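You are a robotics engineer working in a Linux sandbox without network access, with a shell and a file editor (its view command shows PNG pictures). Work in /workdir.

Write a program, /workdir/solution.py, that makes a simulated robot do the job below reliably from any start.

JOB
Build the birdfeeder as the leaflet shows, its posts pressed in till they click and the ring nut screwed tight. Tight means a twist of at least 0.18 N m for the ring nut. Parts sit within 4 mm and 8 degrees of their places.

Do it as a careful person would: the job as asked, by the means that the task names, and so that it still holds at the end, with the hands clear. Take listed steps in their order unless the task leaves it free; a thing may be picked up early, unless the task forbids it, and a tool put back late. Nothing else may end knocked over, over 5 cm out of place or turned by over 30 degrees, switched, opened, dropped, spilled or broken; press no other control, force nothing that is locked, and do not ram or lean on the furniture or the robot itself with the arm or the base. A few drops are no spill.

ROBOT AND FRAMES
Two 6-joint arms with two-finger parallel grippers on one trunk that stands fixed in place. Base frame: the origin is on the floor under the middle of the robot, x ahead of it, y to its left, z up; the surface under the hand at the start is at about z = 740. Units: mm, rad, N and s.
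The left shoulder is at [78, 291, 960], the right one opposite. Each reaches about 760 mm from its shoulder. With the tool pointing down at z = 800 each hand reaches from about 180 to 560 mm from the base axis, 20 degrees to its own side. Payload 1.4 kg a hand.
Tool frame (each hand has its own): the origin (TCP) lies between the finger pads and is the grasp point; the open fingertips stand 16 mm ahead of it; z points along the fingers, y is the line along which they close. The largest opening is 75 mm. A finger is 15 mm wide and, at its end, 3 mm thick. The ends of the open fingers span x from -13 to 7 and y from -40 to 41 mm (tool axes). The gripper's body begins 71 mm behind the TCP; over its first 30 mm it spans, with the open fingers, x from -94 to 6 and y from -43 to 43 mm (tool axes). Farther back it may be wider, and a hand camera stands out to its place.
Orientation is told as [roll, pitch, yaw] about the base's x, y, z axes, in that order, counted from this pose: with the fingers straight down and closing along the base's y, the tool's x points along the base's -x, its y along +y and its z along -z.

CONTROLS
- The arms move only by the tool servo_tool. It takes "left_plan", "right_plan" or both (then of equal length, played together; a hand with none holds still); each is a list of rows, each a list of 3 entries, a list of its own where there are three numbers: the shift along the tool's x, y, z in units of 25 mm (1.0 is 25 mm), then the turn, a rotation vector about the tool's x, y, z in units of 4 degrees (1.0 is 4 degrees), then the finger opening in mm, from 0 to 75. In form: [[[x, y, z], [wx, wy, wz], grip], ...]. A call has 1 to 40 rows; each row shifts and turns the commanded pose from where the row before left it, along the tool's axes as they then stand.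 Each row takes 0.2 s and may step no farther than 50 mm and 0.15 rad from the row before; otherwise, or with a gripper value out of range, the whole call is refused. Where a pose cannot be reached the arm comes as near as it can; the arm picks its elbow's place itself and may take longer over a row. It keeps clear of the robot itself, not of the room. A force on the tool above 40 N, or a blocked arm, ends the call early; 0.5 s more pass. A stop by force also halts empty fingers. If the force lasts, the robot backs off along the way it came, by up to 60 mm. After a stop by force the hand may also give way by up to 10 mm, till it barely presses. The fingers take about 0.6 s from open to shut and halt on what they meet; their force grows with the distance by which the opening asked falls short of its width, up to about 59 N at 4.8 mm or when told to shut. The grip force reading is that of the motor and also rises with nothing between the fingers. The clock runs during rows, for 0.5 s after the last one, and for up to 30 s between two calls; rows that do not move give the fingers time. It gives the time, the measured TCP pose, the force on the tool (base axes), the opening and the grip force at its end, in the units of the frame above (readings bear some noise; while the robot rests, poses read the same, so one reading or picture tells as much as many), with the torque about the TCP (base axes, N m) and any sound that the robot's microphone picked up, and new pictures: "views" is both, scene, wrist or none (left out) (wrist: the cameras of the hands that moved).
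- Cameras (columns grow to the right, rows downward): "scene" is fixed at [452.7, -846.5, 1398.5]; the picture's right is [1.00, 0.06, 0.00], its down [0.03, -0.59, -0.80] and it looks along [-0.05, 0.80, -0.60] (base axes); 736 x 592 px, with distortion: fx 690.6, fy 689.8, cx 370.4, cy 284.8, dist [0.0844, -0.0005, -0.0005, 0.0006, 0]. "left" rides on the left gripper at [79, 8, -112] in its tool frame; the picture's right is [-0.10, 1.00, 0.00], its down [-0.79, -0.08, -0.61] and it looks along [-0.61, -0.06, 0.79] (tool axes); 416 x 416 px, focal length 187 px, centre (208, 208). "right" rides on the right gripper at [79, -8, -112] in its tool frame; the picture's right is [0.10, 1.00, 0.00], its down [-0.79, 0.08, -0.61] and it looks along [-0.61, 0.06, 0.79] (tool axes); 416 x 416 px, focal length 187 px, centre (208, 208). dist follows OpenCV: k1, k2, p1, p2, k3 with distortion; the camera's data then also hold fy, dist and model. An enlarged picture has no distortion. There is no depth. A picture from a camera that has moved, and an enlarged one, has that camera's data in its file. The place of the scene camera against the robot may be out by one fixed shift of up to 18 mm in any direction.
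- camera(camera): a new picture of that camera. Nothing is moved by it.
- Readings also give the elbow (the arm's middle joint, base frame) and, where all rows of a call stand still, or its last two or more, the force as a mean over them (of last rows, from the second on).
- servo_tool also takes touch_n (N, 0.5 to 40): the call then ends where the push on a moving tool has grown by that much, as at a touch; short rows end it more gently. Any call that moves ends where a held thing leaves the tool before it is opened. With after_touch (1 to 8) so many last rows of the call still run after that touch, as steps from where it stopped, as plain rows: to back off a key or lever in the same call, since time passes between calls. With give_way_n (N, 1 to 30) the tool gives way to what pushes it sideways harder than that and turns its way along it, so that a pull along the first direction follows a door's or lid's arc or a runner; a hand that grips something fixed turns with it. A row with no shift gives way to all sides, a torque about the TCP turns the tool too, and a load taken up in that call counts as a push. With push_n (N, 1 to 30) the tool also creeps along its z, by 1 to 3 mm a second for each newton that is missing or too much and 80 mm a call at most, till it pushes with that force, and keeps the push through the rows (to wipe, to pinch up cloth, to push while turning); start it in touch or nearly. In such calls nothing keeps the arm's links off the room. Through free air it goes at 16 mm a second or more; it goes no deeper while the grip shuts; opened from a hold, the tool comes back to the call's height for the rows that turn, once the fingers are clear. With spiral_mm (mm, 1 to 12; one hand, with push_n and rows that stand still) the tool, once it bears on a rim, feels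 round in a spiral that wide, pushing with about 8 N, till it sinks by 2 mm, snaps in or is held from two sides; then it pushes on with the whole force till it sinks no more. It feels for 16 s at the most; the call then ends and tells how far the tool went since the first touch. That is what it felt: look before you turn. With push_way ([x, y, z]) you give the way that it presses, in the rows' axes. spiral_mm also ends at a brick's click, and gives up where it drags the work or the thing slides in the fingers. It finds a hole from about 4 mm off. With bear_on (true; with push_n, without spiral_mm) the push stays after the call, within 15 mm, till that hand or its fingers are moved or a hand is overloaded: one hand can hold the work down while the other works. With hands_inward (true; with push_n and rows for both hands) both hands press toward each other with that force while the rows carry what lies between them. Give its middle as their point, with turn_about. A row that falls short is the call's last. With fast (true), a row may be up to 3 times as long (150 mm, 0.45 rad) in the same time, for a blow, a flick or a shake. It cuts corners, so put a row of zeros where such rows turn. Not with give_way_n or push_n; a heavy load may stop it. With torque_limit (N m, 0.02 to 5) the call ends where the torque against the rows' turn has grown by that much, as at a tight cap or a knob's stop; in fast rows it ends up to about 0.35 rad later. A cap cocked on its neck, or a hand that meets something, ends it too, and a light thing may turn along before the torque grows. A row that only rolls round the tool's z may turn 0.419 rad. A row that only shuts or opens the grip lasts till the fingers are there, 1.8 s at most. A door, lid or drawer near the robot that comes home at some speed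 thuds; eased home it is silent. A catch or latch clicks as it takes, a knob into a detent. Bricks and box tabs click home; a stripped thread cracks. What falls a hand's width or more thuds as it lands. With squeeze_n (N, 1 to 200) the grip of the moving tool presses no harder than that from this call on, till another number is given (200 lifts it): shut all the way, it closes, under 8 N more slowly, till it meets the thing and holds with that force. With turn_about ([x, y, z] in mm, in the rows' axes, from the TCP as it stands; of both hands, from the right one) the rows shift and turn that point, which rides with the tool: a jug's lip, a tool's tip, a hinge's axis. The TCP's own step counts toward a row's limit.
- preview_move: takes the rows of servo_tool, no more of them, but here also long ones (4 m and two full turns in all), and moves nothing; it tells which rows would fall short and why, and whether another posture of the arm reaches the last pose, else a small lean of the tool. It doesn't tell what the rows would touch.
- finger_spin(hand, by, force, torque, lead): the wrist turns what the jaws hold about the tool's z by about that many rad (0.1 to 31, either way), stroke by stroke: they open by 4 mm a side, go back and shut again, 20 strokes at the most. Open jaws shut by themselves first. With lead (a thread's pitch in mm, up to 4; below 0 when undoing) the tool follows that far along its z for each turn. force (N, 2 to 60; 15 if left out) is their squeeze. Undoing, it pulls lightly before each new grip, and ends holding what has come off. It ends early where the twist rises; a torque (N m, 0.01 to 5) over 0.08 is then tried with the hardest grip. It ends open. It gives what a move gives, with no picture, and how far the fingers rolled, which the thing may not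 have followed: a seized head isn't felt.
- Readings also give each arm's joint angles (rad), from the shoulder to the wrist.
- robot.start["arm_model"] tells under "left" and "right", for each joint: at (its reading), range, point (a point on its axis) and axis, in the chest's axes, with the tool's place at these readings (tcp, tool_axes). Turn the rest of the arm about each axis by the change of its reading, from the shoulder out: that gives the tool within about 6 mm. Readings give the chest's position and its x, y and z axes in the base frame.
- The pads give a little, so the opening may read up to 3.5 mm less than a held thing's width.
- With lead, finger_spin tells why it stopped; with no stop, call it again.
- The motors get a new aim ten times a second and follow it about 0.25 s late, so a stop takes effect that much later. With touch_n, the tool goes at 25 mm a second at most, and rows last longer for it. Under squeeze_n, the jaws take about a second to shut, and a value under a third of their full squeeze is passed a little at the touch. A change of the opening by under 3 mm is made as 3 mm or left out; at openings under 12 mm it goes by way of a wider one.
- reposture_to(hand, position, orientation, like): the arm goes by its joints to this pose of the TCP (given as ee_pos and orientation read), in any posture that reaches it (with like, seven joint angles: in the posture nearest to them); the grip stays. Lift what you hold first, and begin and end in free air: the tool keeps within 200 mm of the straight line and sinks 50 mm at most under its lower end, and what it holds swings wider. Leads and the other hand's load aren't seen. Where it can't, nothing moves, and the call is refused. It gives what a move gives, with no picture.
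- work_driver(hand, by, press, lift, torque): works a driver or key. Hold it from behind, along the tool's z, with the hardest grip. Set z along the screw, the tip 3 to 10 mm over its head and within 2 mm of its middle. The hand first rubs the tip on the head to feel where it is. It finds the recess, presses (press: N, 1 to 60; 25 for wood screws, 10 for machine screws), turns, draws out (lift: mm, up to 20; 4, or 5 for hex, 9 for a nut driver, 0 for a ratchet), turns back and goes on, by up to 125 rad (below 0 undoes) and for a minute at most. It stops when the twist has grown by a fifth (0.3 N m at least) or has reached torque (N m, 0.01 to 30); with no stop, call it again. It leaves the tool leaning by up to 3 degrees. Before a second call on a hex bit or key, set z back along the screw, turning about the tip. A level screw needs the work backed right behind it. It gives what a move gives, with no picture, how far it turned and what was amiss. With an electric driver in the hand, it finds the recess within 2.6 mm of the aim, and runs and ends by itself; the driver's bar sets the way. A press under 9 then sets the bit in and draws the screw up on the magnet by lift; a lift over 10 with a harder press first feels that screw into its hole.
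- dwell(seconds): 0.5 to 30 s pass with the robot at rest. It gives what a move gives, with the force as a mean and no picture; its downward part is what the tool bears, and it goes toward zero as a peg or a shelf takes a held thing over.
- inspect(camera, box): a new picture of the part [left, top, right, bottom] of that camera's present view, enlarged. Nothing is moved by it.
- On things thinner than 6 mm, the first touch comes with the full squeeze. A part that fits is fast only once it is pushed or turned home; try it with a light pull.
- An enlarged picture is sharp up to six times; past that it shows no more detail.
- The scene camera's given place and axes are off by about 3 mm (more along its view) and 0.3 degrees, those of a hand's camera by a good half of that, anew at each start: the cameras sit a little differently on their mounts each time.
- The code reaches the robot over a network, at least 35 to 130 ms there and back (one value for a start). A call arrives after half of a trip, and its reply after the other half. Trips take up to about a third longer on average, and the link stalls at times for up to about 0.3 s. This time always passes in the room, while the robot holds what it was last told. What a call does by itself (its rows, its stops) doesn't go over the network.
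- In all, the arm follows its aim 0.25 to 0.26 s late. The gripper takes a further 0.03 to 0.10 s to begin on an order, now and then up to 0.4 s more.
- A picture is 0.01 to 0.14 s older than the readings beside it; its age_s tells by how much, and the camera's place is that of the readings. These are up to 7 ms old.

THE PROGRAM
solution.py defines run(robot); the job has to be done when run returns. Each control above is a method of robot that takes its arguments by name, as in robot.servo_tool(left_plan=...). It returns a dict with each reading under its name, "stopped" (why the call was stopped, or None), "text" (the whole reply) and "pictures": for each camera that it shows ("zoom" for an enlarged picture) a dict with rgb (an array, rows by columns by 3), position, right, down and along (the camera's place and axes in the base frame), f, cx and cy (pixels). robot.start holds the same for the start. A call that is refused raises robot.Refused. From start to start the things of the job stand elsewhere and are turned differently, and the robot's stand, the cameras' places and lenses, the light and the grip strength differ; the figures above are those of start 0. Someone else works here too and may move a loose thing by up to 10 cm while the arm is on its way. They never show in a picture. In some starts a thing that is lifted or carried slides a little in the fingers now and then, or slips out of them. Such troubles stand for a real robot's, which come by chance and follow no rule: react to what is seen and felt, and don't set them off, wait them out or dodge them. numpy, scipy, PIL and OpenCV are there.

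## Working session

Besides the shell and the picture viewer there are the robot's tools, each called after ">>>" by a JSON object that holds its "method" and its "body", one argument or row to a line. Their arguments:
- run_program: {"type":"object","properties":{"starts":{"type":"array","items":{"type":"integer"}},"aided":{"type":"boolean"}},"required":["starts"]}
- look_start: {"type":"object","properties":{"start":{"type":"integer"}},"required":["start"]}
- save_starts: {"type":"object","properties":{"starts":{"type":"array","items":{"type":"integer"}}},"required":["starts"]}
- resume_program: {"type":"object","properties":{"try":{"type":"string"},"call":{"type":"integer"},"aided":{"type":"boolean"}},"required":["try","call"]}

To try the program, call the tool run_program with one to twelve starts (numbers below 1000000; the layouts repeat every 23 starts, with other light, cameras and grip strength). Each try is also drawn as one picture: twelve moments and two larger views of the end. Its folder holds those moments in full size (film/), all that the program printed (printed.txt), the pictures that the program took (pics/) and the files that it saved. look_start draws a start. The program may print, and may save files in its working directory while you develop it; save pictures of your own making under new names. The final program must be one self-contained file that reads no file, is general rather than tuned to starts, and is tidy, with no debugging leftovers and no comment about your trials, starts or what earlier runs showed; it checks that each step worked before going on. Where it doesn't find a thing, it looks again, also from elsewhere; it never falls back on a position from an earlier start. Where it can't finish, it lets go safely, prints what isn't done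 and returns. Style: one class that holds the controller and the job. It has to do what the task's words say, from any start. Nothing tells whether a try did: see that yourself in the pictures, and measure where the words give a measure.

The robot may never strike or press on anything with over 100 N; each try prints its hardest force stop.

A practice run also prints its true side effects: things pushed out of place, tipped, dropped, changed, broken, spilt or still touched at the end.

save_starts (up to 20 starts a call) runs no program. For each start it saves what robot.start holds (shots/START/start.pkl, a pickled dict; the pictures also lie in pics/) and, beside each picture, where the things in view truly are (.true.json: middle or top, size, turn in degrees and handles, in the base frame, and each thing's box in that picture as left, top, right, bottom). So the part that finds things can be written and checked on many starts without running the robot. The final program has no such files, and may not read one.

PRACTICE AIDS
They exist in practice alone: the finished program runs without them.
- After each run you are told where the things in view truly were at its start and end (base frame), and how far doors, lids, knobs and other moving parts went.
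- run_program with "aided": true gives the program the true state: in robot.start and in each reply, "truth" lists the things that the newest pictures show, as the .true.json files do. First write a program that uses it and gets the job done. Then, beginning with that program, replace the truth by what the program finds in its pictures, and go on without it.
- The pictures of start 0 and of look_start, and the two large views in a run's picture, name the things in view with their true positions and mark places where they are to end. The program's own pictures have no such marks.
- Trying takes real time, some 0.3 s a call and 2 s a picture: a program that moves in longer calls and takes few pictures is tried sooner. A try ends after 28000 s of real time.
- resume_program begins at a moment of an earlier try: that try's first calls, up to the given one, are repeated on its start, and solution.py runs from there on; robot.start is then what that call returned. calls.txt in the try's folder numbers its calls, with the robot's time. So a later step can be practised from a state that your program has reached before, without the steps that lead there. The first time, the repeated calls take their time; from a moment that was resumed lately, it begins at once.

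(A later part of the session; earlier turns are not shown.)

View /tmp/ml.png

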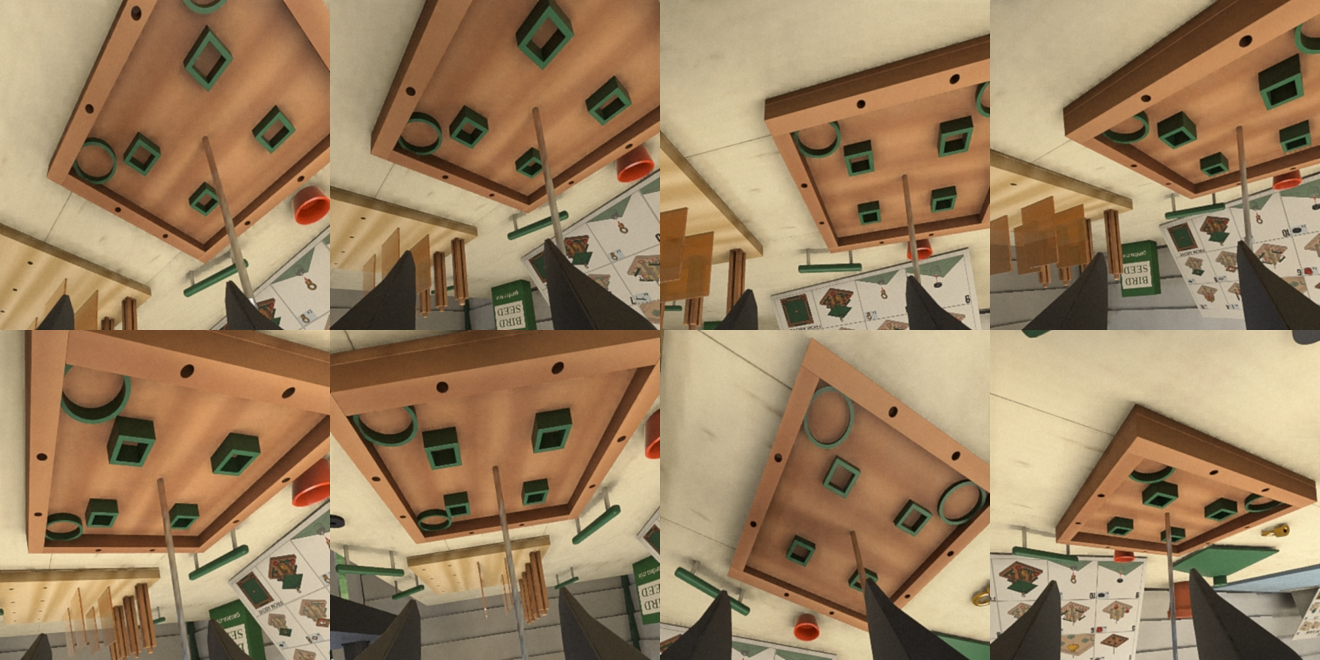

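```bash
cd /workdir && ls -la . src dev && cat src/a_geom.py src/b_models.py
```

```text
.:
total 88
drwxr-xr-x  9 agent agent  4096 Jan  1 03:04 .
drwxr-xr-x 22 root  root   4096 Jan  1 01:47 ..
drwxr-xr-x  2 agent agent  4096 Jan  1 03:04 __pycache__
-rwxr-xr-x  1 agent agent   240 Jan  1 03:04 build.sh
drwxr-xr-x  2 agent agent  4096 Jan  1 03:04 dev
-rw-r--r--  1 agent agent   634 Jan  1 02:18 mont.py
drwxr-xr-x  2 agent agent  4096 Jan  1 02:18 pics
drwxr-xr-x 13 agent agent  4096 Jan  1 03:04 runs
drwxr-xr-x 34 agent agent  4096 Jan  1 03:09 shots
-rw-r--r--  1 agent agent 43806 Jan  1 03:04 solution.py
drwxr-xr-x  2 agent agent  4096 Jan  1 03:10 src
drwxr-xr-x  3 agent agent  4096 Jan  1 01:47 start0

dev:
total 52
drwxr-xr-x 2 agent agent 4096 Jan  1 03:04 .
drwxr-xr-x 9 agent agent 4096 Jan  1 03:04 ..
-rw-r--r-- 1 agent agent  785 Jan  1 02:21 k0.py
-rw-r--r-- 1 agent agent 2043 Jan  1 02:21 kin.py
-rw-r--r-- 1 agent agent 4055 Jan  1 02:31 lib0.py
-rw-r--r-- 1 agent agent 4741 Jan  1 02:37 models.py
-rw-r--r-- 1 agent agent 4714 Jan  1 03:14 off.py
-rw-r--r-- 1 agent agent 1687 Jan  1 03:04 tail.py
-rw-r--r-- 1 agent agent 7865 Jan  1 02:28 vis.py
-rw-r--r-- 1 agent agent 1872 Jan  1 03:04 x_collect.py

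src:
total 64
drwxr-xr-x 2 agent agent  4096 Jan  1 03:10 .
drwxr-xr-x 9 agent agent  4096 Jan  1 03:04 ..
-rw-r--r-- 1 agent agent  6660 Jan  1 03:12 a_geom.py
-rw-r--r-- 1 agent agent 10177 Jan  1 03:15 b_models.py
-rw-r--r-- 1 agent agent 14473 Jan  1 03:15 c_vision.py
-rw-r--r-- 1 agent agent  8951 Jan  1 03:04 d_plan.py
-rw-r--r-- 1 agent agent  7331 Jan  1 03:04 e_class.py
"""Builds the birdfeeder with two soft arms, guided by the cameras on the hands.

Poses are 4 x 4 matrices (or stacks of them) in mm. A part's own frame has its origin in the
middle of its foot and its z pointing up, as the part stands in the finished feeder.
"""
from itertools import product
from types import SimpleNamespace as Record

import cv2
import numpy as np
from numpy import cos, pi, radians, sin
from numpy.linalg import inv, norm
from scipy.ndimage import binary_fill_holes
from scipy.optimize import least_squares
from scipy.sparse.csgraph import dijkstra
from scipy.spatial.transform import Rotation

TABLE = 740.0
SIDE = {'left': 1, 'right': -1}
OTHER = {'left': 'right', 'right': 'left'}


# ---------------------------------------------------------------- poses

def shift(x=0.0, y=0.0, z=0.0):
    x, y, z = np.broadcast_arrays(x, y, z)
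    out = np.tile(np.eye(4), x.shape + (1, 1))
    out[..., :3, 3] = np.stack([x, y, z], -1)
    return out


def about(axis, angle):
    out = np.tile(np.eye(4), np.shape(angle) + (1, 1))
    i, j = (axis + 1) % 3, (axis + 2) % 3
    out[..., i, i] = out[..., j, j] = cos(angle)
    out[..., j, i], out[..., i, j] = sin(angle), -sin(angle)
    return out


def pose(position=(0, 0, 0), rotvec=(0, 0, 0)):
    out = np.eye(4)
    out[:3, :3], out[:3, 3] = cv2.Rodrigues(np.array(rotvec, float))[0], position
    return out


def turn_of(frame):
    return Rotation.from_matrix(frame[..., :3, :3]).as_rotvec()


def carry(frame, points):
    return np.asarray(points, float) @ frame[..., :3, :3].swapaxes(-1, -2) + (
        frame[..., None, :3, 3] if frame.ndim > 2 else frame[:3, 3])


def nudged(frame, step, pivot):
    """The frame shifted by step[:3] and turned about the pivot by step[3:], in the outer axes."""
    return pose(pivot + step[:3], step[3:]) @ shift(*-pivot) @ frame


def gap(start, end):
    """The step that nudges one frame, about its origin, onto the other."""
    return np.r_[end[:3, 3] - start[:3, 3], turn_of(end @ inv(start))]


def yaw_of(frame):
    return np.arctan2(frame[1, 0], frame[0, 0])


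def unit(vectors):
    return vectors / np.maximum(norm(vectors, axis=-1, keepdims=True), 1e-9)


def pointing(yaw, tilt):
    """The tool with its fingers swung up from straight down by tilt, toward the heading yaw."""
    return about(2, yaw) @ about(1, pi - tilt)


# ---------------------------------------------------------------- arms

LOW = np.array([-2.583, -1.536, 0.4, -1.536, 0.035, -2.059])
HIGH = np.array([3.019, 2.059, 3.054, 1.536, 3.107, 2.059])
WRIST = np.array([-44, 0, -166.3])
UPPER_ARM, FOREARM, FOREARM_ANGLE = 264, np.hypot(245, 60), np.arctan2(60, 245)
LEVERS = np.array([650, 650, 480, 280, 210, 150])


def links(hand, joints):
    """Frames of the upper arm, forearm, wrist and tool."""
    side, q = SIDE[hand], np.moveaxis(joints, -1, 0)
    upper = shift(60, 300 * side, 960) @ about(2, -side * q[0]) @ shift(20) @ about(1, q[1])
    fore = upper @ shift(z=UPPER_ARM) @ about(1, q[2] - pi / 2)
    wrist = fore @ shift(245, 0, 60) @ about(1, q[3] - pi / 2)
    tool = (wrist @ shift(z=-74) @ about(0, side * (q[4] - pi / 2)) @ about(2, side * q[5])
            @ about(1, pi) @ shift(*-WRIST))
    return upper, fore, wrist, tool


def joints_for(hand, tool):
    """Joint angles for tool poses; the elbow comes out straight where they are too far off."""
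    side = SIDE[hand]
    x, y, z = np.moveaxis((tool @ shift(*WRIST))[..., :3, 3] - (60, 300 * side, 960), -1, 0)
    heading = np.arctan2(y, x)
    m = about(2, -heading) @ tool @ about(1, pi)
    pitch = np.arctan2(m[..., 0, 2], m[..., 2, 2])
    out, up = np.hypot(x, y) - 20 + 74 * sin(pitch), z + 74 * cos(pitch)
    bend = np.arccos(np.clip((out ** 2 + up ** 2 - UPPER_ARM ** 2 - FOREARM ** 2)
                             / (2 * UPPER_ARM * FOREARM), -1, 1))
    shoulder = np.arctan2(out, up) - np.arctan2(FOREARM * sin(bend), UPPER_ARM + FOREARM * cos(bend))
    elbow = bend + FOREARM_ANGLE
    return np.stack([-side * heading, shoulder, elbow, pitch + pi - shoulder - elbow,
                     pi / 2 - side * np.arcsin(np.clip(m[..., 1, 2], -1, 1)),
                     side * np.arctan2(m[..., 1, 0], m[..., 1, 1])], -1)


def leeway(joints):
    return np.minimum(joints - LOW, HIGH - joints).min(-1)


def bending(hand, joints, terms):
    """How far the joints truly stand from their readings: an offset each, and sag under weight."""
    upper, fore, wrist, tool = links(hand, joints)
    middles = [upper @ (0, 0, 132, 1), fore @ (122, 0, 30, 1), wrist @ (20, 0, -50, 1),
               tool @ (-44, 0, -96, 1)]
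    weights, out = (13.7, 9.8, 4.4, 8.8), np.zeros_like(joints) + terms[:6]
    for k, link in enumerate((upper, fore, wrist)):
        lever = sum(w * (middle - link[..., 3]) for w, middle in zip(weights[k:], middles[k:]))
        torque = (lever[..., 0] * link[..., 1, 1] - lever[..., 1] * link[..., 0, 1]) / 1000
        out[..., k + 1] += terms[6 + k] * torque
    return radians(out)


def balls_along(start, end, radius, pitch):
    """Rows of x, y, z and radius."""
    count = int(np.ceil(norm(np.subtract(end, start)) / pitch)) + 1
    return np.c_[np.linspace(start, end, count), np.full(count, radius)]


FINGER = np.vstack([
    balls_along((back + r, r, z), (7 - r, r, z), r, max(5, 1.5 * r))
    for z, back, r in ((14.5, -7, 1.5), (10, -11, 2), (4, -16, 2.7), (-3, -22, 3.4), (-11, -29, 4.3),
                       (-20, -37, 6), (-31, -48, 8.5), (-44, -66, 11), (-55, -94, 12))])
PALM = np.vstack([balls_along((-85, y, -74), (-5, y, -74), 14, 16) for y in (-34, -17, 0, 17, 34)]
                 + [balls_along((-44, 0, -105), (-44, 0, -165), 33, 20),
                    balls_along((-80, 0, -100), (-80, 0, -100), 20, 20),
                    balls_along((-10, 0, -122), (70, 0, -122), 11, 10)])
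ARM = (balls_along((0, 0, 110), (0, 0, 264), 55, 50),
       np.vstack([balls_along((0, 0, 0), (60, 0, 60), 58, 45), balls_along((100, 0, 60), (245, 0, 60), 46, 36)]),
       np.vstack([balls_along((45, 0, -74), (75, 0, -74), 48, 30), balls_along((0, 0, 0), (30, 0, -35), 44, 30)]))


def hand_balls(hand, opening):
    finger = FINGER + (0, opening / 2, 0, 0)
    return np.vstack([finger, finger * (1, -1, 1, 1), PALM, [(86, 8 * SIDE[hand], -121, 21)]])


def placed_balls(frames, balls):
    radii = np.broadcast_to(balls[:, 3:], frames.shape[:-2] + (len(balls), 1))
    return np.concatenate([carry(frames, balls[:, :3]), radii], -1)


def arm_balls(hand, joints, tool_balls):
    return np.concatenate([placed_balls(frames, balls) for frames, balls
                           in zip(links(hand, joints), ARM + (tool_balls,))], -2)


# ---------------------------------------------------------------- shapes

SIGNS = (-1, 1)
CORNERS = list(product(SIGNS, SIGNS))


def line(start, end, count, radius=0.0):
    """Samples (point, direction, radius) of a sharp edge or, given a radius, of a round bar."""
    start, end = np.array(start, float), np.array(end, float)
    return [('edges', (*point, *unit(end - start), radius))
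            for point in np.linspace(start, end, count + 2)[1:-1]]


def circle(x, y, z, r, count):
    return [('edges', (x + r * cos(a), y + r * sin(a), z, -sin(a), cos(a), 0, 0))
            for a in np.arange(count) * 2 * pi / count]


def square(x, y, z, half, count):
    return sum((line((x - half, y + k * half, z), (x + half, y + k * half, z), count)
                + line((x + k * half, y - half, z), (x + k * half, y + half, z), count)
                for k in SIGNS), [])


def risers(x, y, foot, top, half_x, half_y, count):
    return sum((line((x + i * half_x, y + j * half_y, foot), (x + i * half_x, y + j * half_y, top), count)
                for i, j in CORNERS), [])


def block(x, y, foot, top, half_x, half_y):
    return [('blocks', (x, y, (foot + top) / 2, half_x, half_y, (top - foot) / 2))]


def lathe(x, y, foot, top, foot_r, top_r, count=0):
    """A solid of revolution, with so many samples on each side of its outline."""
    slope = (top_r - foot_r) / (top - foot)
    return [('lathes', (x, y, foot, top, foot_r, slope))] + [
        ('flanks', (x, y, z, foot_r + slope * (z - foot), slope, k))
        for z in np.linspace(foot, top, count + 2)[1:-1] for k in SIGNS]


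def shape_of(*pieces):
    """Collects edges for fitting pictures and solids for hiding and for collisions."""
    rows = sum(pieces, [])
    shape = Record(**{name: np.array([row for kind, row in rows if kind == name], float).reshape(-1, width)
                      for name, width in (('edges', 7), ('flanks', 6), ('blocks', 6), ('lathes', 6))})
    bounds = [(b[:3], b[3:]) for b in shape.blocks]
    for x, y, foot, top, r, slope in shape.lathes:
        r = max(r, r + slope * (top - foot))
        bounds.append((np.array([x, y, (foot + top) / 2]), np.array([r, r, (top - foot) / 2])))
    shape.low = np.min([middle - half for middle, half in bounds], 0)
    shape.high = np.max([middle + half for middle, half in bounds], 0)
    shape.middle = (shape.low + shape.high) / 2
    return shape


def hulls(shape):
    """Corner points of each of the shape's solids."""
    angles = np.arange(12) * pi / 6
    return [b[:3] + b[3:] * list(product(SIGNS, repeat=3)) for b in shape.blocks] + [
        np.vstack([np.c_[x + radius * cos(angles), y + radius * sin(angles), np.full(12, z)]
                   for z, radius in ((foot, r), (top, r + slope * (top - foot)))])
        for x, y, foot, top, r, slope in shape.lathes]


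def balls_of(shape):
    """Balls that cover the shape, for when it is carried."""
    pitch = np.clip(np.prod(np.sort(shape.high - shape.low)[1:]) ** 0.5 / 7, 9, 24)
    counts = np.ceil((shape.high - shape.low) / pitch).astype(int)
    cell = (shape.high - shape.low) / counts
    points = shape.low + cell * (np.indices(counts).reshape(3, -1).T + 0.5)
    points = points[distance(shape, points) < 0.45 * pitch]
    return np.c_[points, np.full(len(points), 0.6 * cell.max())]


def distance(shape, points):
    """Signed distance from points in the shape's frame to its solids."""
    def outside(parts):
        return norm(np.maximum(parts, 0), axis=-1) + np.minimum(parts.max(-1), 0)

    p = points[:, None]
    x, y, foot, top, r, slope = shape.lathes.T
    wall = (np.hypot(p[..., 0] - x, p[..., 1] - y) - r
            - slope * (np.clip(p[..., 2], foot, top) - foot)) / np.hypot(1, slope)
    ends = np.maximum(foot - p[..., 2], p[..., 2] - top)
    return np.c_[outside(np.abs(p - shape.blocks[:, :3]) - shape.blocks[:, 3:]),
                 outside(np.stack([wall, ends], -1))].min(1)


FLOOR, RIM, SOCKET_TOP, RING_TOP, ROD_TOP = 8.5, 24.0, 21.9, 16.1, 222.0
POST_SHOULDER, POST_TOP, PANE_TOP = 125.7, 136.0, 108.0


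def base_shape():
    pieces = [square(0, 0, RIM, 115, 36), square(0, 0, RIM, 99, 30), square(0, 0, 0.8, 115, 12),
              risers(0, 0, 0, RIM, 115, 115, 4), block(0, 0, 0, FLOOR, 115, 115),
              lathe(0, 0, FLOOR, ROD_TOP, 2.95, 2.95, 30)]
    for k in SIGNS:
        pieces += [block(107 * k, 0, 0, RIM, 8, 115), block(0, 107 * k, 0, RIM, 115, 8),
                   circle(79 * k, -79, RING_TOP, 21.4, 24), circle(79 * k, -79, RING_TOP, 18.4, 24),
                   circle(79 * k, -79, FLOOR, 21.4, 12), lathe(79 * k, -79, FLOOR, RING_TOP, 21.4, 21.4)]
    for i, j in CORNERS:
        x, y = 45 * i, 45 * j
        pieces += [square(x, y, SOCKET_TOP, 13.4, 7), square(x, y, SOCKET_TOP, 9.4, 5),
                   square(x, y, FLOOR, 13.4, 4), risers(x, y, FLOOR, SOCKET_TOP, 13.4, 13.4, 3),
                   block(x, y, 0, SOCKET_TOP, 13.4, 13.4),
                   circle(35 * i, 107 * j, RIM, 3.3, 8), circle(107 * j, 35 * i, RIM, 3.3, 8)]
    return shape_of(*pieces)


def post_shape(half=8.9, groove=2.16):
    pieces = [risers(0, 0, 1, POST_SHOULDER, half, half, 24), square(0, 0, 0, half, 5),
              risers(0, 0, 15, POST_SHOULDER, groove, half, 14),
              risers(0, 0, 15, POST_SHOULDER, half, groove, 14), block(0, 0, 0, POST_SHOULDER, half, half),
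              lathe(0, 0, POST_SHOULDER, POST_TOP, 5, 5, 3), circle(0, 0, POST_TOP, 4.5, 16)]
    for i, j in CORNERS:
        corner = (i * half, j * half, POST_SHOULDER)
        pieces += [line((i * groove, j * half, POST_SHOULDER), corner, 3),
                   line((i * half, j * groove, POST_SHOULDER), corner, 3)]
    return shape_of(*pieces)


def pane_shape(half=39.5, thick=1.45):
    return shape_of(block(0, 0, 0, PANE_TOP, half, thick), risers(0, 0, 0, PANE_TOP, half, thick, 22),
                    *(line((-half, k * thick, z), (half, k * thick, z), 18)
                      for k in SIGNS for z in (0, PANE_TOP)))


def perch_shape(half=52, thick=6, edge=3.0, bar=37, leg=3.0):
    core = thick - edge
    pieces = [block(0, 0, bar - thick, bar + thick, half - edge, core),
              block(0, 0, bar - core, bar + core, half - edge, thick),
              block(0, 0, bar - core, bar + core, half, core)]
    for i, j in CORNERS:
        x, y, z = i * (half - edge), i * core, bar + j * core
        pieces += [line((edge - half, y, z), (half - edge, y, z), 22, edge),
                   line((x, -core, z), (x, core, z), 2, edge),
                   line((x, j * core, bar - core), (x, j * core, bar + core), 2, edge)]
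    for k in SIGNS:
        pieces += [lathe(35 * k, 0, 0, bar - thick, leg, leg, 9), circle(35 * k, 0, 0, leg, 10)]
    return shape_of(*pieces)


def frame_shape(outer=59, inner=30.1, top=12):
    middle, half = (outer + inner) / 2, (outer - inner) / 2
    return shape_of(risers(0, 0, 0, top, outer, outer, 3),
                    *(square(0, 0, z, outer, 24) + square(0, 0, z, inner, 12) for z in (0.3, top)),
                    *(block(k * middle, 0, 0, top, half, outer) + block(0, k * middle, 0, top, outer, half)
                      for k in SIGNS),
                    *(circle(45 * i, 45 * j, top, 5.5, 14) for i, j in CORNERS))


def roof_shape(half=85, eaves=4.5, knob=14.5, neck=45, top=66):
    steps = [(z, half + (knob - half) * (z - eaves) / (neck - eaves)) for z in (eaves, 17, 30)]
    return shape_of(square(0, 0, 0.3, half, 30), square(0, 0, eaves, half, 30),
                    *(block(0, 0, 0, z, a, a) for z, a in steps), lathe(0, 0, eaves, neck, half, knob),
                    lathe(0, 0, neck, top, knob, knob, 8), circle(0, 0, top, knob, 30),
                    circle(0, 0, top, 3.5, 16), circle(0, 0, neck, knob, 12))


def nut_shape(barrel=10, length=16, eye=26.5, ring=11.3, wire=3.3):
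    pieces = [lathe(0, 0, 0, length, barrel, barrel, 7), circle(0, 0, 0, barrel, 28),
              circle(0, 0, length, barrel, 28), circle(0, 0, 0, 3, 10)]
    for a in np.arange(32) * pi / 16:
        x, z = ring * cos(a), eye + ring * sin(a)
        pieces += [[('edges', (x, 0, z, -sin(a), 0, cos(a), wire))]]
    for a in np.arange(12) * pi / 6:
        z = eye + ring * sin(a)
        pieces += [block(ring * cos(a), 0, z - 2, z + 2, 2, wire - 0.5)]
    return shape_of(*pieces)


def rack_shape(near=-230, far=25, half=135, top=18):
    corners = [(near, -half), (far, -half), (far, half), (near, half)]
    return shape_of(block((near + far) / 2, 0, 0, top, (far - near) / 2, half),
                    *(line((*corners[k - 1], z), (*corners[k], z), 30) for k in range(4) for z in (0.5, top)))


def fingers_shape(opening):
    pieces = [block(-44, 0, -86, -62, 50, 46)]
    for k in SIGNS:
        tip, heel, root, crest, knee, top = ((x, k * (opening / 2 + y), z) for x, y, z in (
            (5.7, 0.2, 14.6), (-7.3, 0.2, 14.6), (-44.4, 2, -28.1),
            (5.7, 2.9, 13.6), (5.6, 7.6, -12.1), (5.6, 23.7, -50.1)))
        pieces += [line(tip, heel, 6), line(heel, root, 20), line(crest, knee, 14), line(knee, top, 20),
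                   line(tip, (*crest[:2], tip[2]), 3)]
    return shape_of(*pieces)


SHAPES = {
    'base': base_shape(), 'rack': rack_shape(), 'post': post_shape(), 'pane': pane_shape(),
    'perch': perch_shape(), 'frame': frame_shape(), 'roof': roof_shape(), 'nut': nut_shape(),
    'cone': shape_of(circle(0, 0, 0, 30, 40), circle(0, 0, 2.85, 30, 40), circle(0, 0, 42, 9, 24),
                     circle(0, 0, 42, 3.66, 16), lathe(0, 0, 0, 2.85, 30, 30),
                     lathe(0, 0, 2.85, 26, 30, 9, 10), lathe(0, 0, 26, 42, 9, 9, 8)),
    'cup': shape_of(circle(0, 0, 25.7, 20, 40), circle(0, 0, 26, 18.2, 30), circle(0, 0, 0, 16.8, 30),
                    lathe(0, 0, 0, 25.7, 16.8, 20, 8)),
    'washer': shape_of(circle(0, 0, 5, 13, 40), circle(0, 0, 0, 13, 40), circle(0, 0, 5, 3.54, 20),
                       lathe(0, 0, 0, 5, 13, 13, 2)),
    'chest': shape_of(block(10, 0, 850, 920, 115, 400), block(0, 0, 0, 850, 70, 70)),
}
RACK_PLACES = {'post': [shift(0, y, 4) for y in (105, 35, -35, -105)],
               'pane': [shift(x, y, 4) @ about(2, pi / 2) for x in (-109, -57) for y in (62, -62)]}
```

```bash
cd /workdir && cat src/c_vision.py src/d_plan.py
```

```text
# ---------------------------------------------------------------- pictures

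def view_of(picture, camera, balls):
    """A picture with its gradients, the camera's pose, and the hand's balls that may hide things."""
    smooth = cv2.GaussianBlur(picture['rgb'].astype(np.float32), (0, 0), 0.8)
    return Record(rgb=picture['rgb'], f=picture['f'], centre=np.array([picture['cx'], picture['cy']]) - 0.5,
                  camera=camera, balls=balls, dx=cv2.Scharr(smooth, -1, 1, 0) / 32,
                  dy=cv2.Scharr(smooth, -1, 0, 1) / 32)


def pixels(view, points):
    local = carry(inv(view.camera), points)
    return local[..., :2] / np.maximum(local[..., 2:], 1e-3) * view.f + view.centre


def at_height(view, spots, height):
    rays = np.c_[(np.atleast_2d(spots) - view.centre) / view.f, np.ones(np.size(spots) // 2)] @ view.camera[:3, :3].T
    return view.camera[:3, 3] + rays * (height - view.camera[2, 3]) / np.minimum(rays[:, 2:], -1e-3)


def outline(shape, eye):
    """Points and directions of the shape's edges and contours, as seen from eye."""
    points, along, radius = shape.edges[:, :3], shape.edges[:, 3:6], shape.edges[:, 6:]
    out = radius * unit(np.cross(along, points - eye))
    bars = radius[:, 0] > 0
    x, y, z, r, slope, side = shape.flanks.T
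    ratio = (r + slope * (eye[2] - z)) / np.maximum(np.hypot(eye[0] - x, eye[1] - y), 1e-6)
    angle = np.arctan2(eye[1] - y, eye[0] - x) + side * np.arccos(np.clip(ratio, -1, 1))
    rim = np.c_[x + r * cos(angle), y + r * sin(angle), z]
    up = unit(np.c_[slope * cos(angle), slope * sin(angle), np.ones(len(z))]) * (np.abs(ratio) < 1)[:, None]
    return np.vstack([points + out, (points - out)[bars], rim]), np.vstack([along, along[bars], up])


def hidden(shape, eye, points, grow=-0.15):
    """Which points the shape's solids hide from eye."""
    rays = points - eye
    rays[np.abs(rays) < 1e-9] = 1e-9
    middle, half = shape.blocks[:, None, :3], shape.blocks[:, None, 3:] + grow
    a, b = (middle - half - eye) / rays, (middle + half - eye) / rays
    enter, leave = np.minimum(a, b).max(2), np.maximum(a, b).min(2)
    out = ((enter < leave) & (enter < 1) & (leave > 0)).any(0)
    for x, y, foot, top, r, slope in shape.lathes:
        a, b = (foot - grow - eye[2]) / rays[:, 2], (top + grow - eye[2]) / rays[:, 2]
        enter, leave = np.maximum(np.minimum(a, b), 0), np.minimum(np.maximum(a, b), 1)
        off, r, growth = eye[:2] - (x, y), r + grow + slope * (eye[2] - foot), slope * rays[:, 2]
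        a, b = (rays[:, :2] ** 2).sum(1) - growth ** 2, rays[:, :2] @ off - r * growth
        t = np.array([enter, leave, np.clip(-b / np.where(np.abs(a) < 1e-9, 1e-9, a), enter, leave)])
        out |= (enter < leave) & (((a * t + 2 * b) * t).min(0) + off @ off < r * r)
    return out


def in_sight(view, points, obstacles):
    eye = view.camera[:3, 3]
    spots = pixels(view, points)
    seen = (spots > 3).all(1) & (spots < np.array(view.rgb.shape[1::-1]) - 4).all(1)
    seen &= (points - eye) @ view.camera[:3, 2] > 20
    rays, centres = unit(points - eye), view.balls[:, :3] - eye
    reach = np.minimum(rays @ centres.T, norm(points - eye, axis=1)[:, None])
    seen &= ((centres ** 2).sum(1) - reach * (2 * rays @ centres.T - reach) > (view.balls[:, 3] + 0.7) ** 2).all(1)
    for shape, where in obstacles:
        back = inv(where)
        seen[seen] = ~hidden(shape, carry(back, eye), carry(back, points[seen]), 0.3)
    return seen


def samples(view, shape, where, obstacles=()):
    """The shape's visible edge points: in its own frame, in the picture, and their normals there."""
    eye = carry(inv(where), view.camera[:3, 3])
    points, along = outline(shape, eye)
    seen = ~hidden(shape, eye, points) & (norm(np.cross(along, unit(points - eye)), axis=1) > 0.2)
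    seen[seen] = in_sight(view, carry(where, points[seen]), obstacles)
    points, along = points[seen], along[seen]
    spots = pixels(view, carry(where, points))
    along = unit(pixels(view, carry(where, points + 0.1 * along)) - spots)
    return points, spots, along[:, ::-1] * (-1, 1)


def edge_strength(view, spots, normals, taps=(0,)):
    """The colour gradient across edges, at several spots for each normal."""
    maps = [(spots + tap * normals[:, None, ::-1] * (1, -1)).astype(np.float32) for tap in taps]
    dx, dy = (sum(cv2.remap(d, m, None, cv2.INTER_LINEAR) for m in maps) for d in (view.dx, view.dy))
    nx, ny = normals.T.astype(np.float32)[:, :, None, None]
    return np.maximum(norm(dx * nx + dy * ny, axis=2) - norm(dx * ny - dy * nx, axis=2), 0) / len(taps)


def nearest_edges(view, spots, normals, reach):
    """How far along its normal each spot has an edge, and a weight for it."""
    steps = np.arange(-reach - 1, reach + 1.01, 0.5)
    g = edge_strength(view, spots[:, None] + steps[:, None] * normals[:, None], normals, (-1.5, 0, 1.5))
    middle = g[:, 2:-2]
    peak = (middle >= g[:, 1:-3]) & (middle > g[:, 3:-1]) & (middle >= g[:, :-4]) & (middle >= g[:, 4:])
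    score = peak * middle / (middle + 8) * np.exp(-(steps[2:-2] / reach) ** 2)
    k, rows = score.argmax(1) + 2, np.arange(len(spots))
    a, b, c = g[rows, k - 2], g[rows, k], g[rows, k + 2]
    offset = steps[k] + np.clip(0.5 * (a - c) / np.minimum(a - 2 * b + c, -1e-6), -0.5, 0.5)
    return offset, (score.max(1) > 0) * b * b / (b * b + 16)


def best_slide(view, spots, normals, reach):
    """The shift in the picture that lays the spots on edges best, and how well."""
    pick = np.linspace(0, len(spots) - 1, min(len(spots), 150)).astype(int)
    steps = np.linspace(-reach, reach, 2 * int(min(reach / 1.5, 20)) + 1)
    grid = np.stack(np.meshgrid(steps, steps), -1).reshape(-1, 2)
    g = edge_strength(view, spots[pick, None] + grid, normals[pick])
    score = (g / (g + 6)).mean(0) * np.exp(-0.15 * (grid ** 2).sum(1) / reach ** 2)
    return grid[score.argmax()], score.max()


def fit(views, shape, start, spread, obstacles=(), search=0, anchor=None, reaches=(6, 4, 3, 2, 2, 1.5)):
    """Fits the shape's pose to the edges in the views.

    spread is how far its anchor point is expected to lie from start: mm along and degrees about
    the outer axes. The result's quality is the share of the edge points in view that were found.
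    """
    anchor = shape.middle if anchor is None else anchor
    prior = np.diag(np.r_[spread[:3], radians(spread[3:])] ** -2.0)
    where, first = start, carry(start, anchor)
    for reach in reaches:
        found = []
        for view in views:
            points, spots, normals = samples(view, shape, where, obstacles)
            if len(points) > 5:
                spots = spots + (best_slide(view, spots, normals, search)[0] if search else 0)
                offset, weight = nearest_edges(view, spots, normals, reach)
                found.append((view, points, spots + offset[:, None] * normals, normals, weight))
        if not found:
            return Record(pose=start, quality=0.0, count=0, information=prior)
        for scale in (0.6 * reach + search, 0.45 * reach, 0.3 * reach, 0.3 * reach):
            pivot = carry(where, anchor)
            information, good = prior.copy(), []
            pull = -prior @ np.r_[pivot - first, turn_of(where @ inv(start))]
            for view, points, targets, normals, weight in found:
                world = carry(where, points)
                local = carry(inv(view.camera), world)
                flat = local[:, :2] / local[:, 2:]
                miss = ((targets - flat * view.f - view.centre) * normals).sum(1)
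                slope = np.c_[normals, -(normals * flat).sum(1)] * view.f / local[:, 2:] @ view.camera[:3, :3].T
                slope = np.c_[slope, np.cross(world - pivot, slope)]
                trust = weight / (1 + (miss / scale) ** 2) ** 2
                information += slope.T @ (slope * trust[:, None])
                pull += slope.T @ (trust * miss)
                good += list((np.abs(miss) < 1.2) & (weight > 0.2))
            where = nudged(where, np.linalg.solve(information, pull), pivot)
        search = 0
    return Record(pose=where, quality=np.mean(good), count=sum(good), information=information)


CALIBRATION_SPREAD = np.r_[0.8, 1.5, [2.5] * 4, [0.4] * 3, [0.4] * 3, radians([0.2] * 3)]


def corrected(mount, change):
    return nudged(mount, change, np.zeros(3))


def calibration(hand, mount, sightings, base):
    """Joint terms, camera mount and base pose that explain the sightings, and the worst miss in mm.

    A sighting is the joint readings and the base's pose as the camera saw it there.
    """
    reads, seen = (np.array(column) for column in zip(*sightings))

    def unpacked(values):
        x, y, yaw = values[15:]
        return values[:9], corrected(mount, values[9:15]), shift(x, y, TABLE) @ about(2, yaw)

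    def misses(values):
        terms, camera, where = unpacked(values)
        tools = links(hand, reads + bending(hand, reads, terms))[3]
        error = where @ inv(tools @ camera @ seen)
        middle = (tools[..., 3] + where[:, 3])[..., None] / 2
        return np.c_[(error @ middle - middle)[:, :3, 0], turn_of(error) * 200]

    values = least_squares(lambda v: np.r_[misses(v).ravel() / 0.6, v[:15] / CALIBRATION_SPREAD],
                           np.r_[np.zeros(15), base[:2, 3], yaw_of(base)], method='lm').x
    return *unpacked(values), np.abs(misses(values)).max()


def colours(view):
    """Masks of the parts' colours, judged against the table's, and of where the table may show."""
    size = len(view.rgb)
    x, y, _ = at_height(view, np.indices((size, size))[::-1].reshape(2, -1).T, TABLE).T.reshape(3, size, size)
    free = np.ones((size, size), np.uint8)
    depth = (view.balls[:, :3] - view.camera[:3, 3]) @ view.camera[:3, 2]
    for spot, radius, far in zip(pixels(view, view.balls[:, :3]), view.balls[:, 3], depth):
        if far > radius + 15:
            cv2.circle(free, tuple(int(c) for c in spot), int(1.15 * (radius + 3) * view.f / far), 0, -1)
    free = (free > 0) & (x > 100) & (x < 1000) & (np.abs(y) < 800)
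    red, green, blue = np.moveaxis(np.log(cv2.GaussianBlur(view.rgb.astype(np.float32), (0, 0), 0.7) + 6), 2, 0)
    tint = np.dstack([red - green, green - blue, green])
    table = tint[free & (x > 200) & (x < 720) & (np.abs(y) < 600)]
    if len(table) < 500:
        table, free = tint.reshape(-1, 3), np.zeros_like(free)
    table = table[table[:, 2] >= np.median(table[:, 2])]
    table = table[table[:, 1] <= np.percentile(table[:, 1], 70)]
    a, b = np.moveaxis(tint[..., :2] - np.median(table[:, :2], axis=0), 2, 0)
    width = int(60 * view.f / max(view.camera[2, 3] - TABLE, 100)) | 1
    shade = green - cv2.morphologyEx(green, cv2.MORPH_CLOSE, np.ones((width, width), np.uint8))
    verdant, wood = a < -0.15, (a > 0.18) & (a < 0.55) & (b > 0.05) & (b < 0.55)
    amber = (a > 0.2) & (a < 0.7) & (b > 0.3)
    masks = dict(base=wood | verdant, frame=wood, post=wood, pane=amber, rack=wood | amber, roof=verdant,
                 perch=verdant, cup=binary_fill_holes(a > 0.48),
                 cone=(b > 0.45) & (a > 0) & (a < 0.33) & (b > 2.5 * a),
                 nut=(a > -0.08) & (a < 0.45) & (b > 1.2 * a) & (b - 0.3 * shade > 0.22) & (b > 0.03),
                 washer=(shade < -0.5) & (np.abs(a) < 0.15) & (b < 0.06))
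    return {kind: mask & free for kind, mask in masks.items()}, free


def silhouette(view, solids, where, border):
    """The outline of the solids filled in, with a margin round it, and its corner in the picture."""
    polygons = [pixels(view, carry(where, corners)).clip(-400, 800) for corners in solids]
    every = np.vstack(polygons)
    corner = np.floor(every.min(0)).astype(int) - border
    canvas = np.zeros((np.ceil(every.max(0)).astype(int) + border + 1 - corner)[::-1], np.uint8)
    for polygon in polygons:
        cv2.fillConvexPoly(canvas, cv2.convexHull(np.round((polygon - corner) * 8).astype(np.int32)), 1, 8, 3)
    return canvas, corner


def likeness(view, mask, free, solids, where, reach):
    """Slides the solids' silhouette over the mask. Returns the best score and the pose there."""
    inside, corner = silhouette(view, solids, where, 6)
    around = cv2.dilate(inside, np.ones((11, 11), np.uint8)) - cv2.dilate(inside, np.ones((3, 3), np.uint8))
    size = (inside.shape[1] + 2 * reach, inside.shape[0] + 2 * reach)
    cut = np.array([[1, 0, reach - corner[0]], [0, 1, reach - corner[1]]], float)
    mask, free = (cv2.warpAffine(image, cut, size) for image in (mask, free))
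    inside, around = (np.float32(image / max(image.sum(), 1)) for image in (inside, around))
    score = (cv2.matchTemplate(mask, 1.3 * inside - around, cv2.TM_CCORR)
             - 0.3 * cv2.matchTemplate(free, inside, cv2.TM_CCORR))
    _, best, _, spot = cv2.minMaxLoc(score)
    middle = carry(where, np.vstack(solids).mean(0))
    return best, shift(*(at_height(view, pixels(view, middle) + spot - reach, middle[2])[0] - middle)) @ where


def guesses(view, mask, free, solids, attitudes):
    """For each patch of the mask, the poses on the table that would explain it, the best first."""
    corners = np.vstack(solids)
    size = np.ptp(corners, axis=0).max()
    count, _, stats, centres = cv2.connectedComponentsWithStats(
        cv2.morphologyEx(mask.astype(np.uint8), cv2.MORPH_CLOSE, np.ones((3, 3), np.uint8)))
    out = []
    for (_, _, width, height, area), centre in zip(stats[1:], centres[1:]):
        scale = view.f / ((at_height(view, centre, TABLE)[0] - view.camera[:3, 3]) @ view.camera[:3, 2])
        if area < 12 or not 0.5 < max(width, height) / (size * scale) < 5:
            continue
        shrink = min(1.0, 48 / (size * scale))
        small = Record(camera=view.camera, f=view.f * shrink, centre=(view.centre + 0.5) * shrink - 0.5)
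        images = [cv2.resize(np.float32(image), None, fx=shrink, fy=shrink, interpolation=cv2.INTER_AREA)
                  for image in (mask, free)]
        options = []
        for attitude in attitudes:
            middle = carry(attitude, corners.mean(0)) + (0, 0, TABLE)
            where = shift(*(at_height(view, centre, middle[2])[0] - middle)) @ shift(z=TABLE) @ attitude
            for reach in (int(max(width, height) * shrink / 2) + 4, 5, 2):
                score, where = likeness(small, *images, solids, where, reach)
            options.append(Record(score=score, pose=where))
        out.append(sorted(options, key=lambda option: -option.score))
    return sorted(out, key=lambda options: -options[0].score)


# ---------------------------------------------------------------- planning

PAD = np.array(list(product(np.linspace(-6, 7, 14), np.linspace(-6, 16, 23))))
ROUND = radians(np.arange(0, 360, 15))
TILTS = radians([-25, -12, 0, 12, 24, 35, 45, 55, 65, 78, 90])


def pinch(point, headings, width, depth, cost=0.0):
    """Ways to close the fingers on a point of a part, along level lines with these headings."""
    return [Record(point=np.array(point, float), across=np.array([cos(a), sin(a), 0]), width=width,
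                   depth=depth, cost=cost) for a in headings]


def kind_of(pinches, turns, squeeze, entry=0.0, drop=0.0):
    """How a part is held; the turns that leave it alike; how high above its seat it meets its
    guide, and how far it may slide down that guide by itself."""
    return Record(pinches=sum(pinches, []), turns=about(2, np.array(turns)), squeeze=squeeze,
                  entry=entry, drop=drop)


QUARTERS, HALVES, ACROSS = ROUND[::6], ROUND[::12], ROUND[6::12]
SEAT = Record(cone=FLOOR, post=FLOOR, pane=FLOOR + 15, cup=FLOOR, perch=FLOOR, frame=FLOOR + POST_SHOULDER,
              roof=FLOOR + POST_SHOULDER + 12, washer=FLOOR + POST_SHOULDER + 78,
              nut=FLOOR + POST_SHOULDER + 83)
KINDS = {
    'cone': kind_of([pinch((0, 0, 34.5), ROUND, 18, 7)], ROUND, 200, ROD_TOP - SEAT.cone, 130),
    'post': kind_of([pinch((0, 0, 112), QUARTERS, 18, 13), pinch((0, 0, 131.3), ROUND, 10, 4.6, 3)],
                    QUARTERS, 200, SOCKET_TOP - SEAT.post),
    'pane': kind_of([pinch((x, 0, 96), ACROSS, 3, 12, abs(x) / 20) for x in (-28, -14, 0, 14, 28)],
                    HALVES, 200, FLOOR + POST_TOP - SEAT.pane, 50),
    'cup': kind_of([pinch((0, 0, 20), ROUND, 40, 6)], ROUND, 12, RING_TOP - SEAT.cup),
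    'perch': kind_of([pinch((x, 0, 37), ACROSS, 12, 8, abs(x) / 20) for x in (-40, -20, 0, 20, 40)],
                     HALVES, 200, RIM - SEAT.perch),
    'frame': kind_of([pinch((44.5 * cos(a) - x * sin(a), 44.5 * sin(a) + x * cos(a), 6), HALVES + a, 29, 5,
                            abs(x) / 10) for a in QUARTERS for x in (-14, 0, 14)],
                     QUARTERS, 200, ROD_TOP - SEAT.frame),
    'roof': kind_of([pinch((0, 0, 56.5), ROUND, 29, 9)], QUARTERS, 200, ROD_TOP - SEAT.roof),
    'washer': kind_of([pinch((0, 0, 2.5), ROUND, 26, 2.5)], ROUND, 200, ROD_TOP - SEAT.washer),
}


def seats(kind):
    """Where the parts of a kind belong, in the base's frame."""
    places = {'post': [about(2, a) @ shift(45, 45) for a in QUARTERS],
              'pane': [about(2, a) @ shift(0, 45) for a in QUARTERS],
              'perch': [about(2, a) @ shift(0, 107) for a in QUARTERS],
              'cup': [shift(79 * k, -79) for k in SIGNS]}.get(kind, [np.eye(4)])
    return [place @ shift(z=getattr(SEAT, kind)) for place in places]


def grips_on(kind, where, floor):
    """Tool poses for taking a part that lies at where, with the fingertips kept above the floor."""
    tools, widths, costs = [], [], []
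    for way in KINDS[kind].pinches:
        point, across = carry(where, way.point), where[:3, :3] @ way.across
        if abs(across[2]) > 0.13:
            continue
        depth = min(way.depth, point[2] - floor - 0.8)
        level = about(2, np.arctan2(-across[0], across[1])) @ about(0, np.arcsin(across[2]))
        frames = about(1, pi - TILTS)
        ahead, up = (frames[:, k, (0, 2)] @ PAD.T for k in (0, 2))
        lowest = up.min(1)
        touching = up <= lowest[:, None] + depth + way.depth
        middle = (ahead * touching).sum(1) / touching.sum(1)
        tools += list(shift(*point) @ level @ shift(-middle, 0, -lowest - depth) @ frames)
        widths += [way.width] * len(TILTS)
        costs += list(way.cost + np.abs(TILTS - 0.15) * 2)
    return np.array(tools).reshape(-1, 4, 4), np.array(widths), np.array(costs)


def clearance(balls, obstacles, enough=30.0):
    """For each set of balls, how near it comes to the table or to a (shape, pose) obstacle."""
    points, radii = balls[..., :3].reshape(-1, 3), balls[..., 3].ravel()
    room = np.minimum(points[:, 2] - radii - TABLE + np.where(radii < 5, 10, 0), enough)
    for shape, where in obstacles:
        reach = np.abs(where[:3, :3]) @ (shape.high - shape.low) / 2 + enough
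        near = np.arange(len(points))
        for axis, middle in zip((1, 0, 2), carry(where, shape.middle)[[1, 0, 2]]):
            near = near[np.abs(points[near, axis] - middle) < reach[axis] + radii[near]]
        if len(near):
            room[near] = np.minimum(room[near], distance(shape, carry(inv(where), points[near])) - radii[near])
    return room.reshape(balls.shape[:-1]).min(-1)


def merit(hand, tools, openings, obstacles, enough=7.0):
    """How well the arm can stand at tool poses: up to enough, and -inf where it can't."""
    rows = np.c_[tools.reshape(-1, 16), np.broadcast_to(openings, tools.shape[:-2]).ravel()]
    joints = joints_for(hand, tools.reshape(-1, 4, 4))
    spare, out = leeway(joints), np.full(len(rows), -np.inf)
    usable = np.flatnonzero(spare > 0.09)
    _, first, same = np.unique(np.round(rows[usable] @ np.sqrt(np.arange(2, 19)), 5),
                               return_index=True, return_inverse=True)
    first = usable[first]
    for opening in np.unique(rows[first, 16]):
        chosen = first[rows[first, 16] == opening]
        for part in np.array_split(chosen, len(chosen) // 300 + 1):
            out[part] = clearance(arm_balls(hand, joints[part], hand_balls(hand, opening)), obstacles, enough)
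    out[usable] = out[first][same]
    out = np.where(out > 1, out - 16 * np.maximum(0.3 - spare, 0), -np.inf)
    return out.reshape(tools.shape[:-2])


def pick_options(hand, kind, where, floor, obstacles, lift):
    """Grips (the tool in the part's frame) that the arm can reach and lift, with their merits."""
    tools, widths, costs = grips_on(kind, where, floor)
    openings = np.minimum(widths + 12, 75)
    value = merit(hand, tools, openings, obstacles + [(SHAPES[kind], where)], 4) + 3
    for height in np.linspace(0, lift, 4):
        good = np.isfinite(value)
        value[good] = np.minimum(value[good], merit(hand, shift(z=height) @ tools[good], openings[good], obstacles))
    good = np.isfinite(value)
    return inv(where) @ tools[good], widths[good], (value - costs)[good]


def place_options(hand, grips, widths, goals, obstacles, hover, drop):
    """For each grip and goal, the merit of coming down from hover, and the height to let go at."""
    tools = goals[None] @ grips[:, None]
    openings = np.broadcast_to(widths[:, None] + 7.0, tools.shape[:2])
    value = np.full(tools.shape[:2], np.inf)
    best, release = -value, np.zeros_like(value)
    heights = np.linspace(hover, 0, int(hover // 14) + 2)
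    for height in heights:
        good = value > -np.inf
        value[good] = np.minimum(value[good], merit(hand, shift(z=height) @ tools[good], openings[good], obstacles))
        if height <= drop:
            better = value - height / 10 > best
            best[better], release[better] = value[better] - height / 10, height
    return best, release


def route(hand, start, goal, tool_balls, obstacles, random):
    """Corner points of a way through the joints' space that keeps clear of things, or None."""
    def room(joints):
        return clearance(arm_balls(hand, joints, tool_balls), obstacles, 16)

    ends = np.array([start, goal])
    at_ends = room(ends)

    def clear(joints):
        away = norm((joints[:, None] - ends) * LEVERS, axis=2)
        return room(joints) >= np.minimum((at_ends - 1 + 0.12 * away).min(1), 15)

    def passable(a, b):
        return clear(np.linspace(a, b, int(norm((b - a) * LEVERS) / 9) + 2)).all()

    if passable(start, goal):
        return ends
    tools = links(hand, ends)[3]
    nodes = [ends] + [joints_for(hand, away) for step in (25, 60, 110, 170)
                      for away in (shift(z=step) @ tools, tools @ shift(z=-step))]
    for spread in (60, 100, 150):
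        between = start + np.outer(random.uniform(-0.2, 1.2, 120).clip(0, 1), goal - start)
        nodes.append(between + random.normal(size=(120, 6)) * spread / np.maximum(LEVERS, 300) - (0, 0.2, 0.1, 0, 0, 0))
        points = np.vstack(nodes)[2:].clip(LOW + 0.09, HIGH - 0.09)
        points = np.vstack([ends, points[clear(points)]])
        cost = norm((points[:, None] - points) * LEVERS, axis=2) + 20
        proven = set()
        for _ in range(250):
            before = dijkstra(cost, indices=1, return_predecessors=True)[1]
            way = [0]
            while way[-1] > 1 or way == [0]:
                way.append(before[way[-1]])
            if way[-1] < 0:
                break
            for edge in zip(way, way[1:]):
                if edge not in proven and not passable(*points[list(edge)]):
                    cost[edge] = cost[edge[::-1]] = 0
                    break
                proven.add(edge)
            else:
                return points[way]
    return None
```

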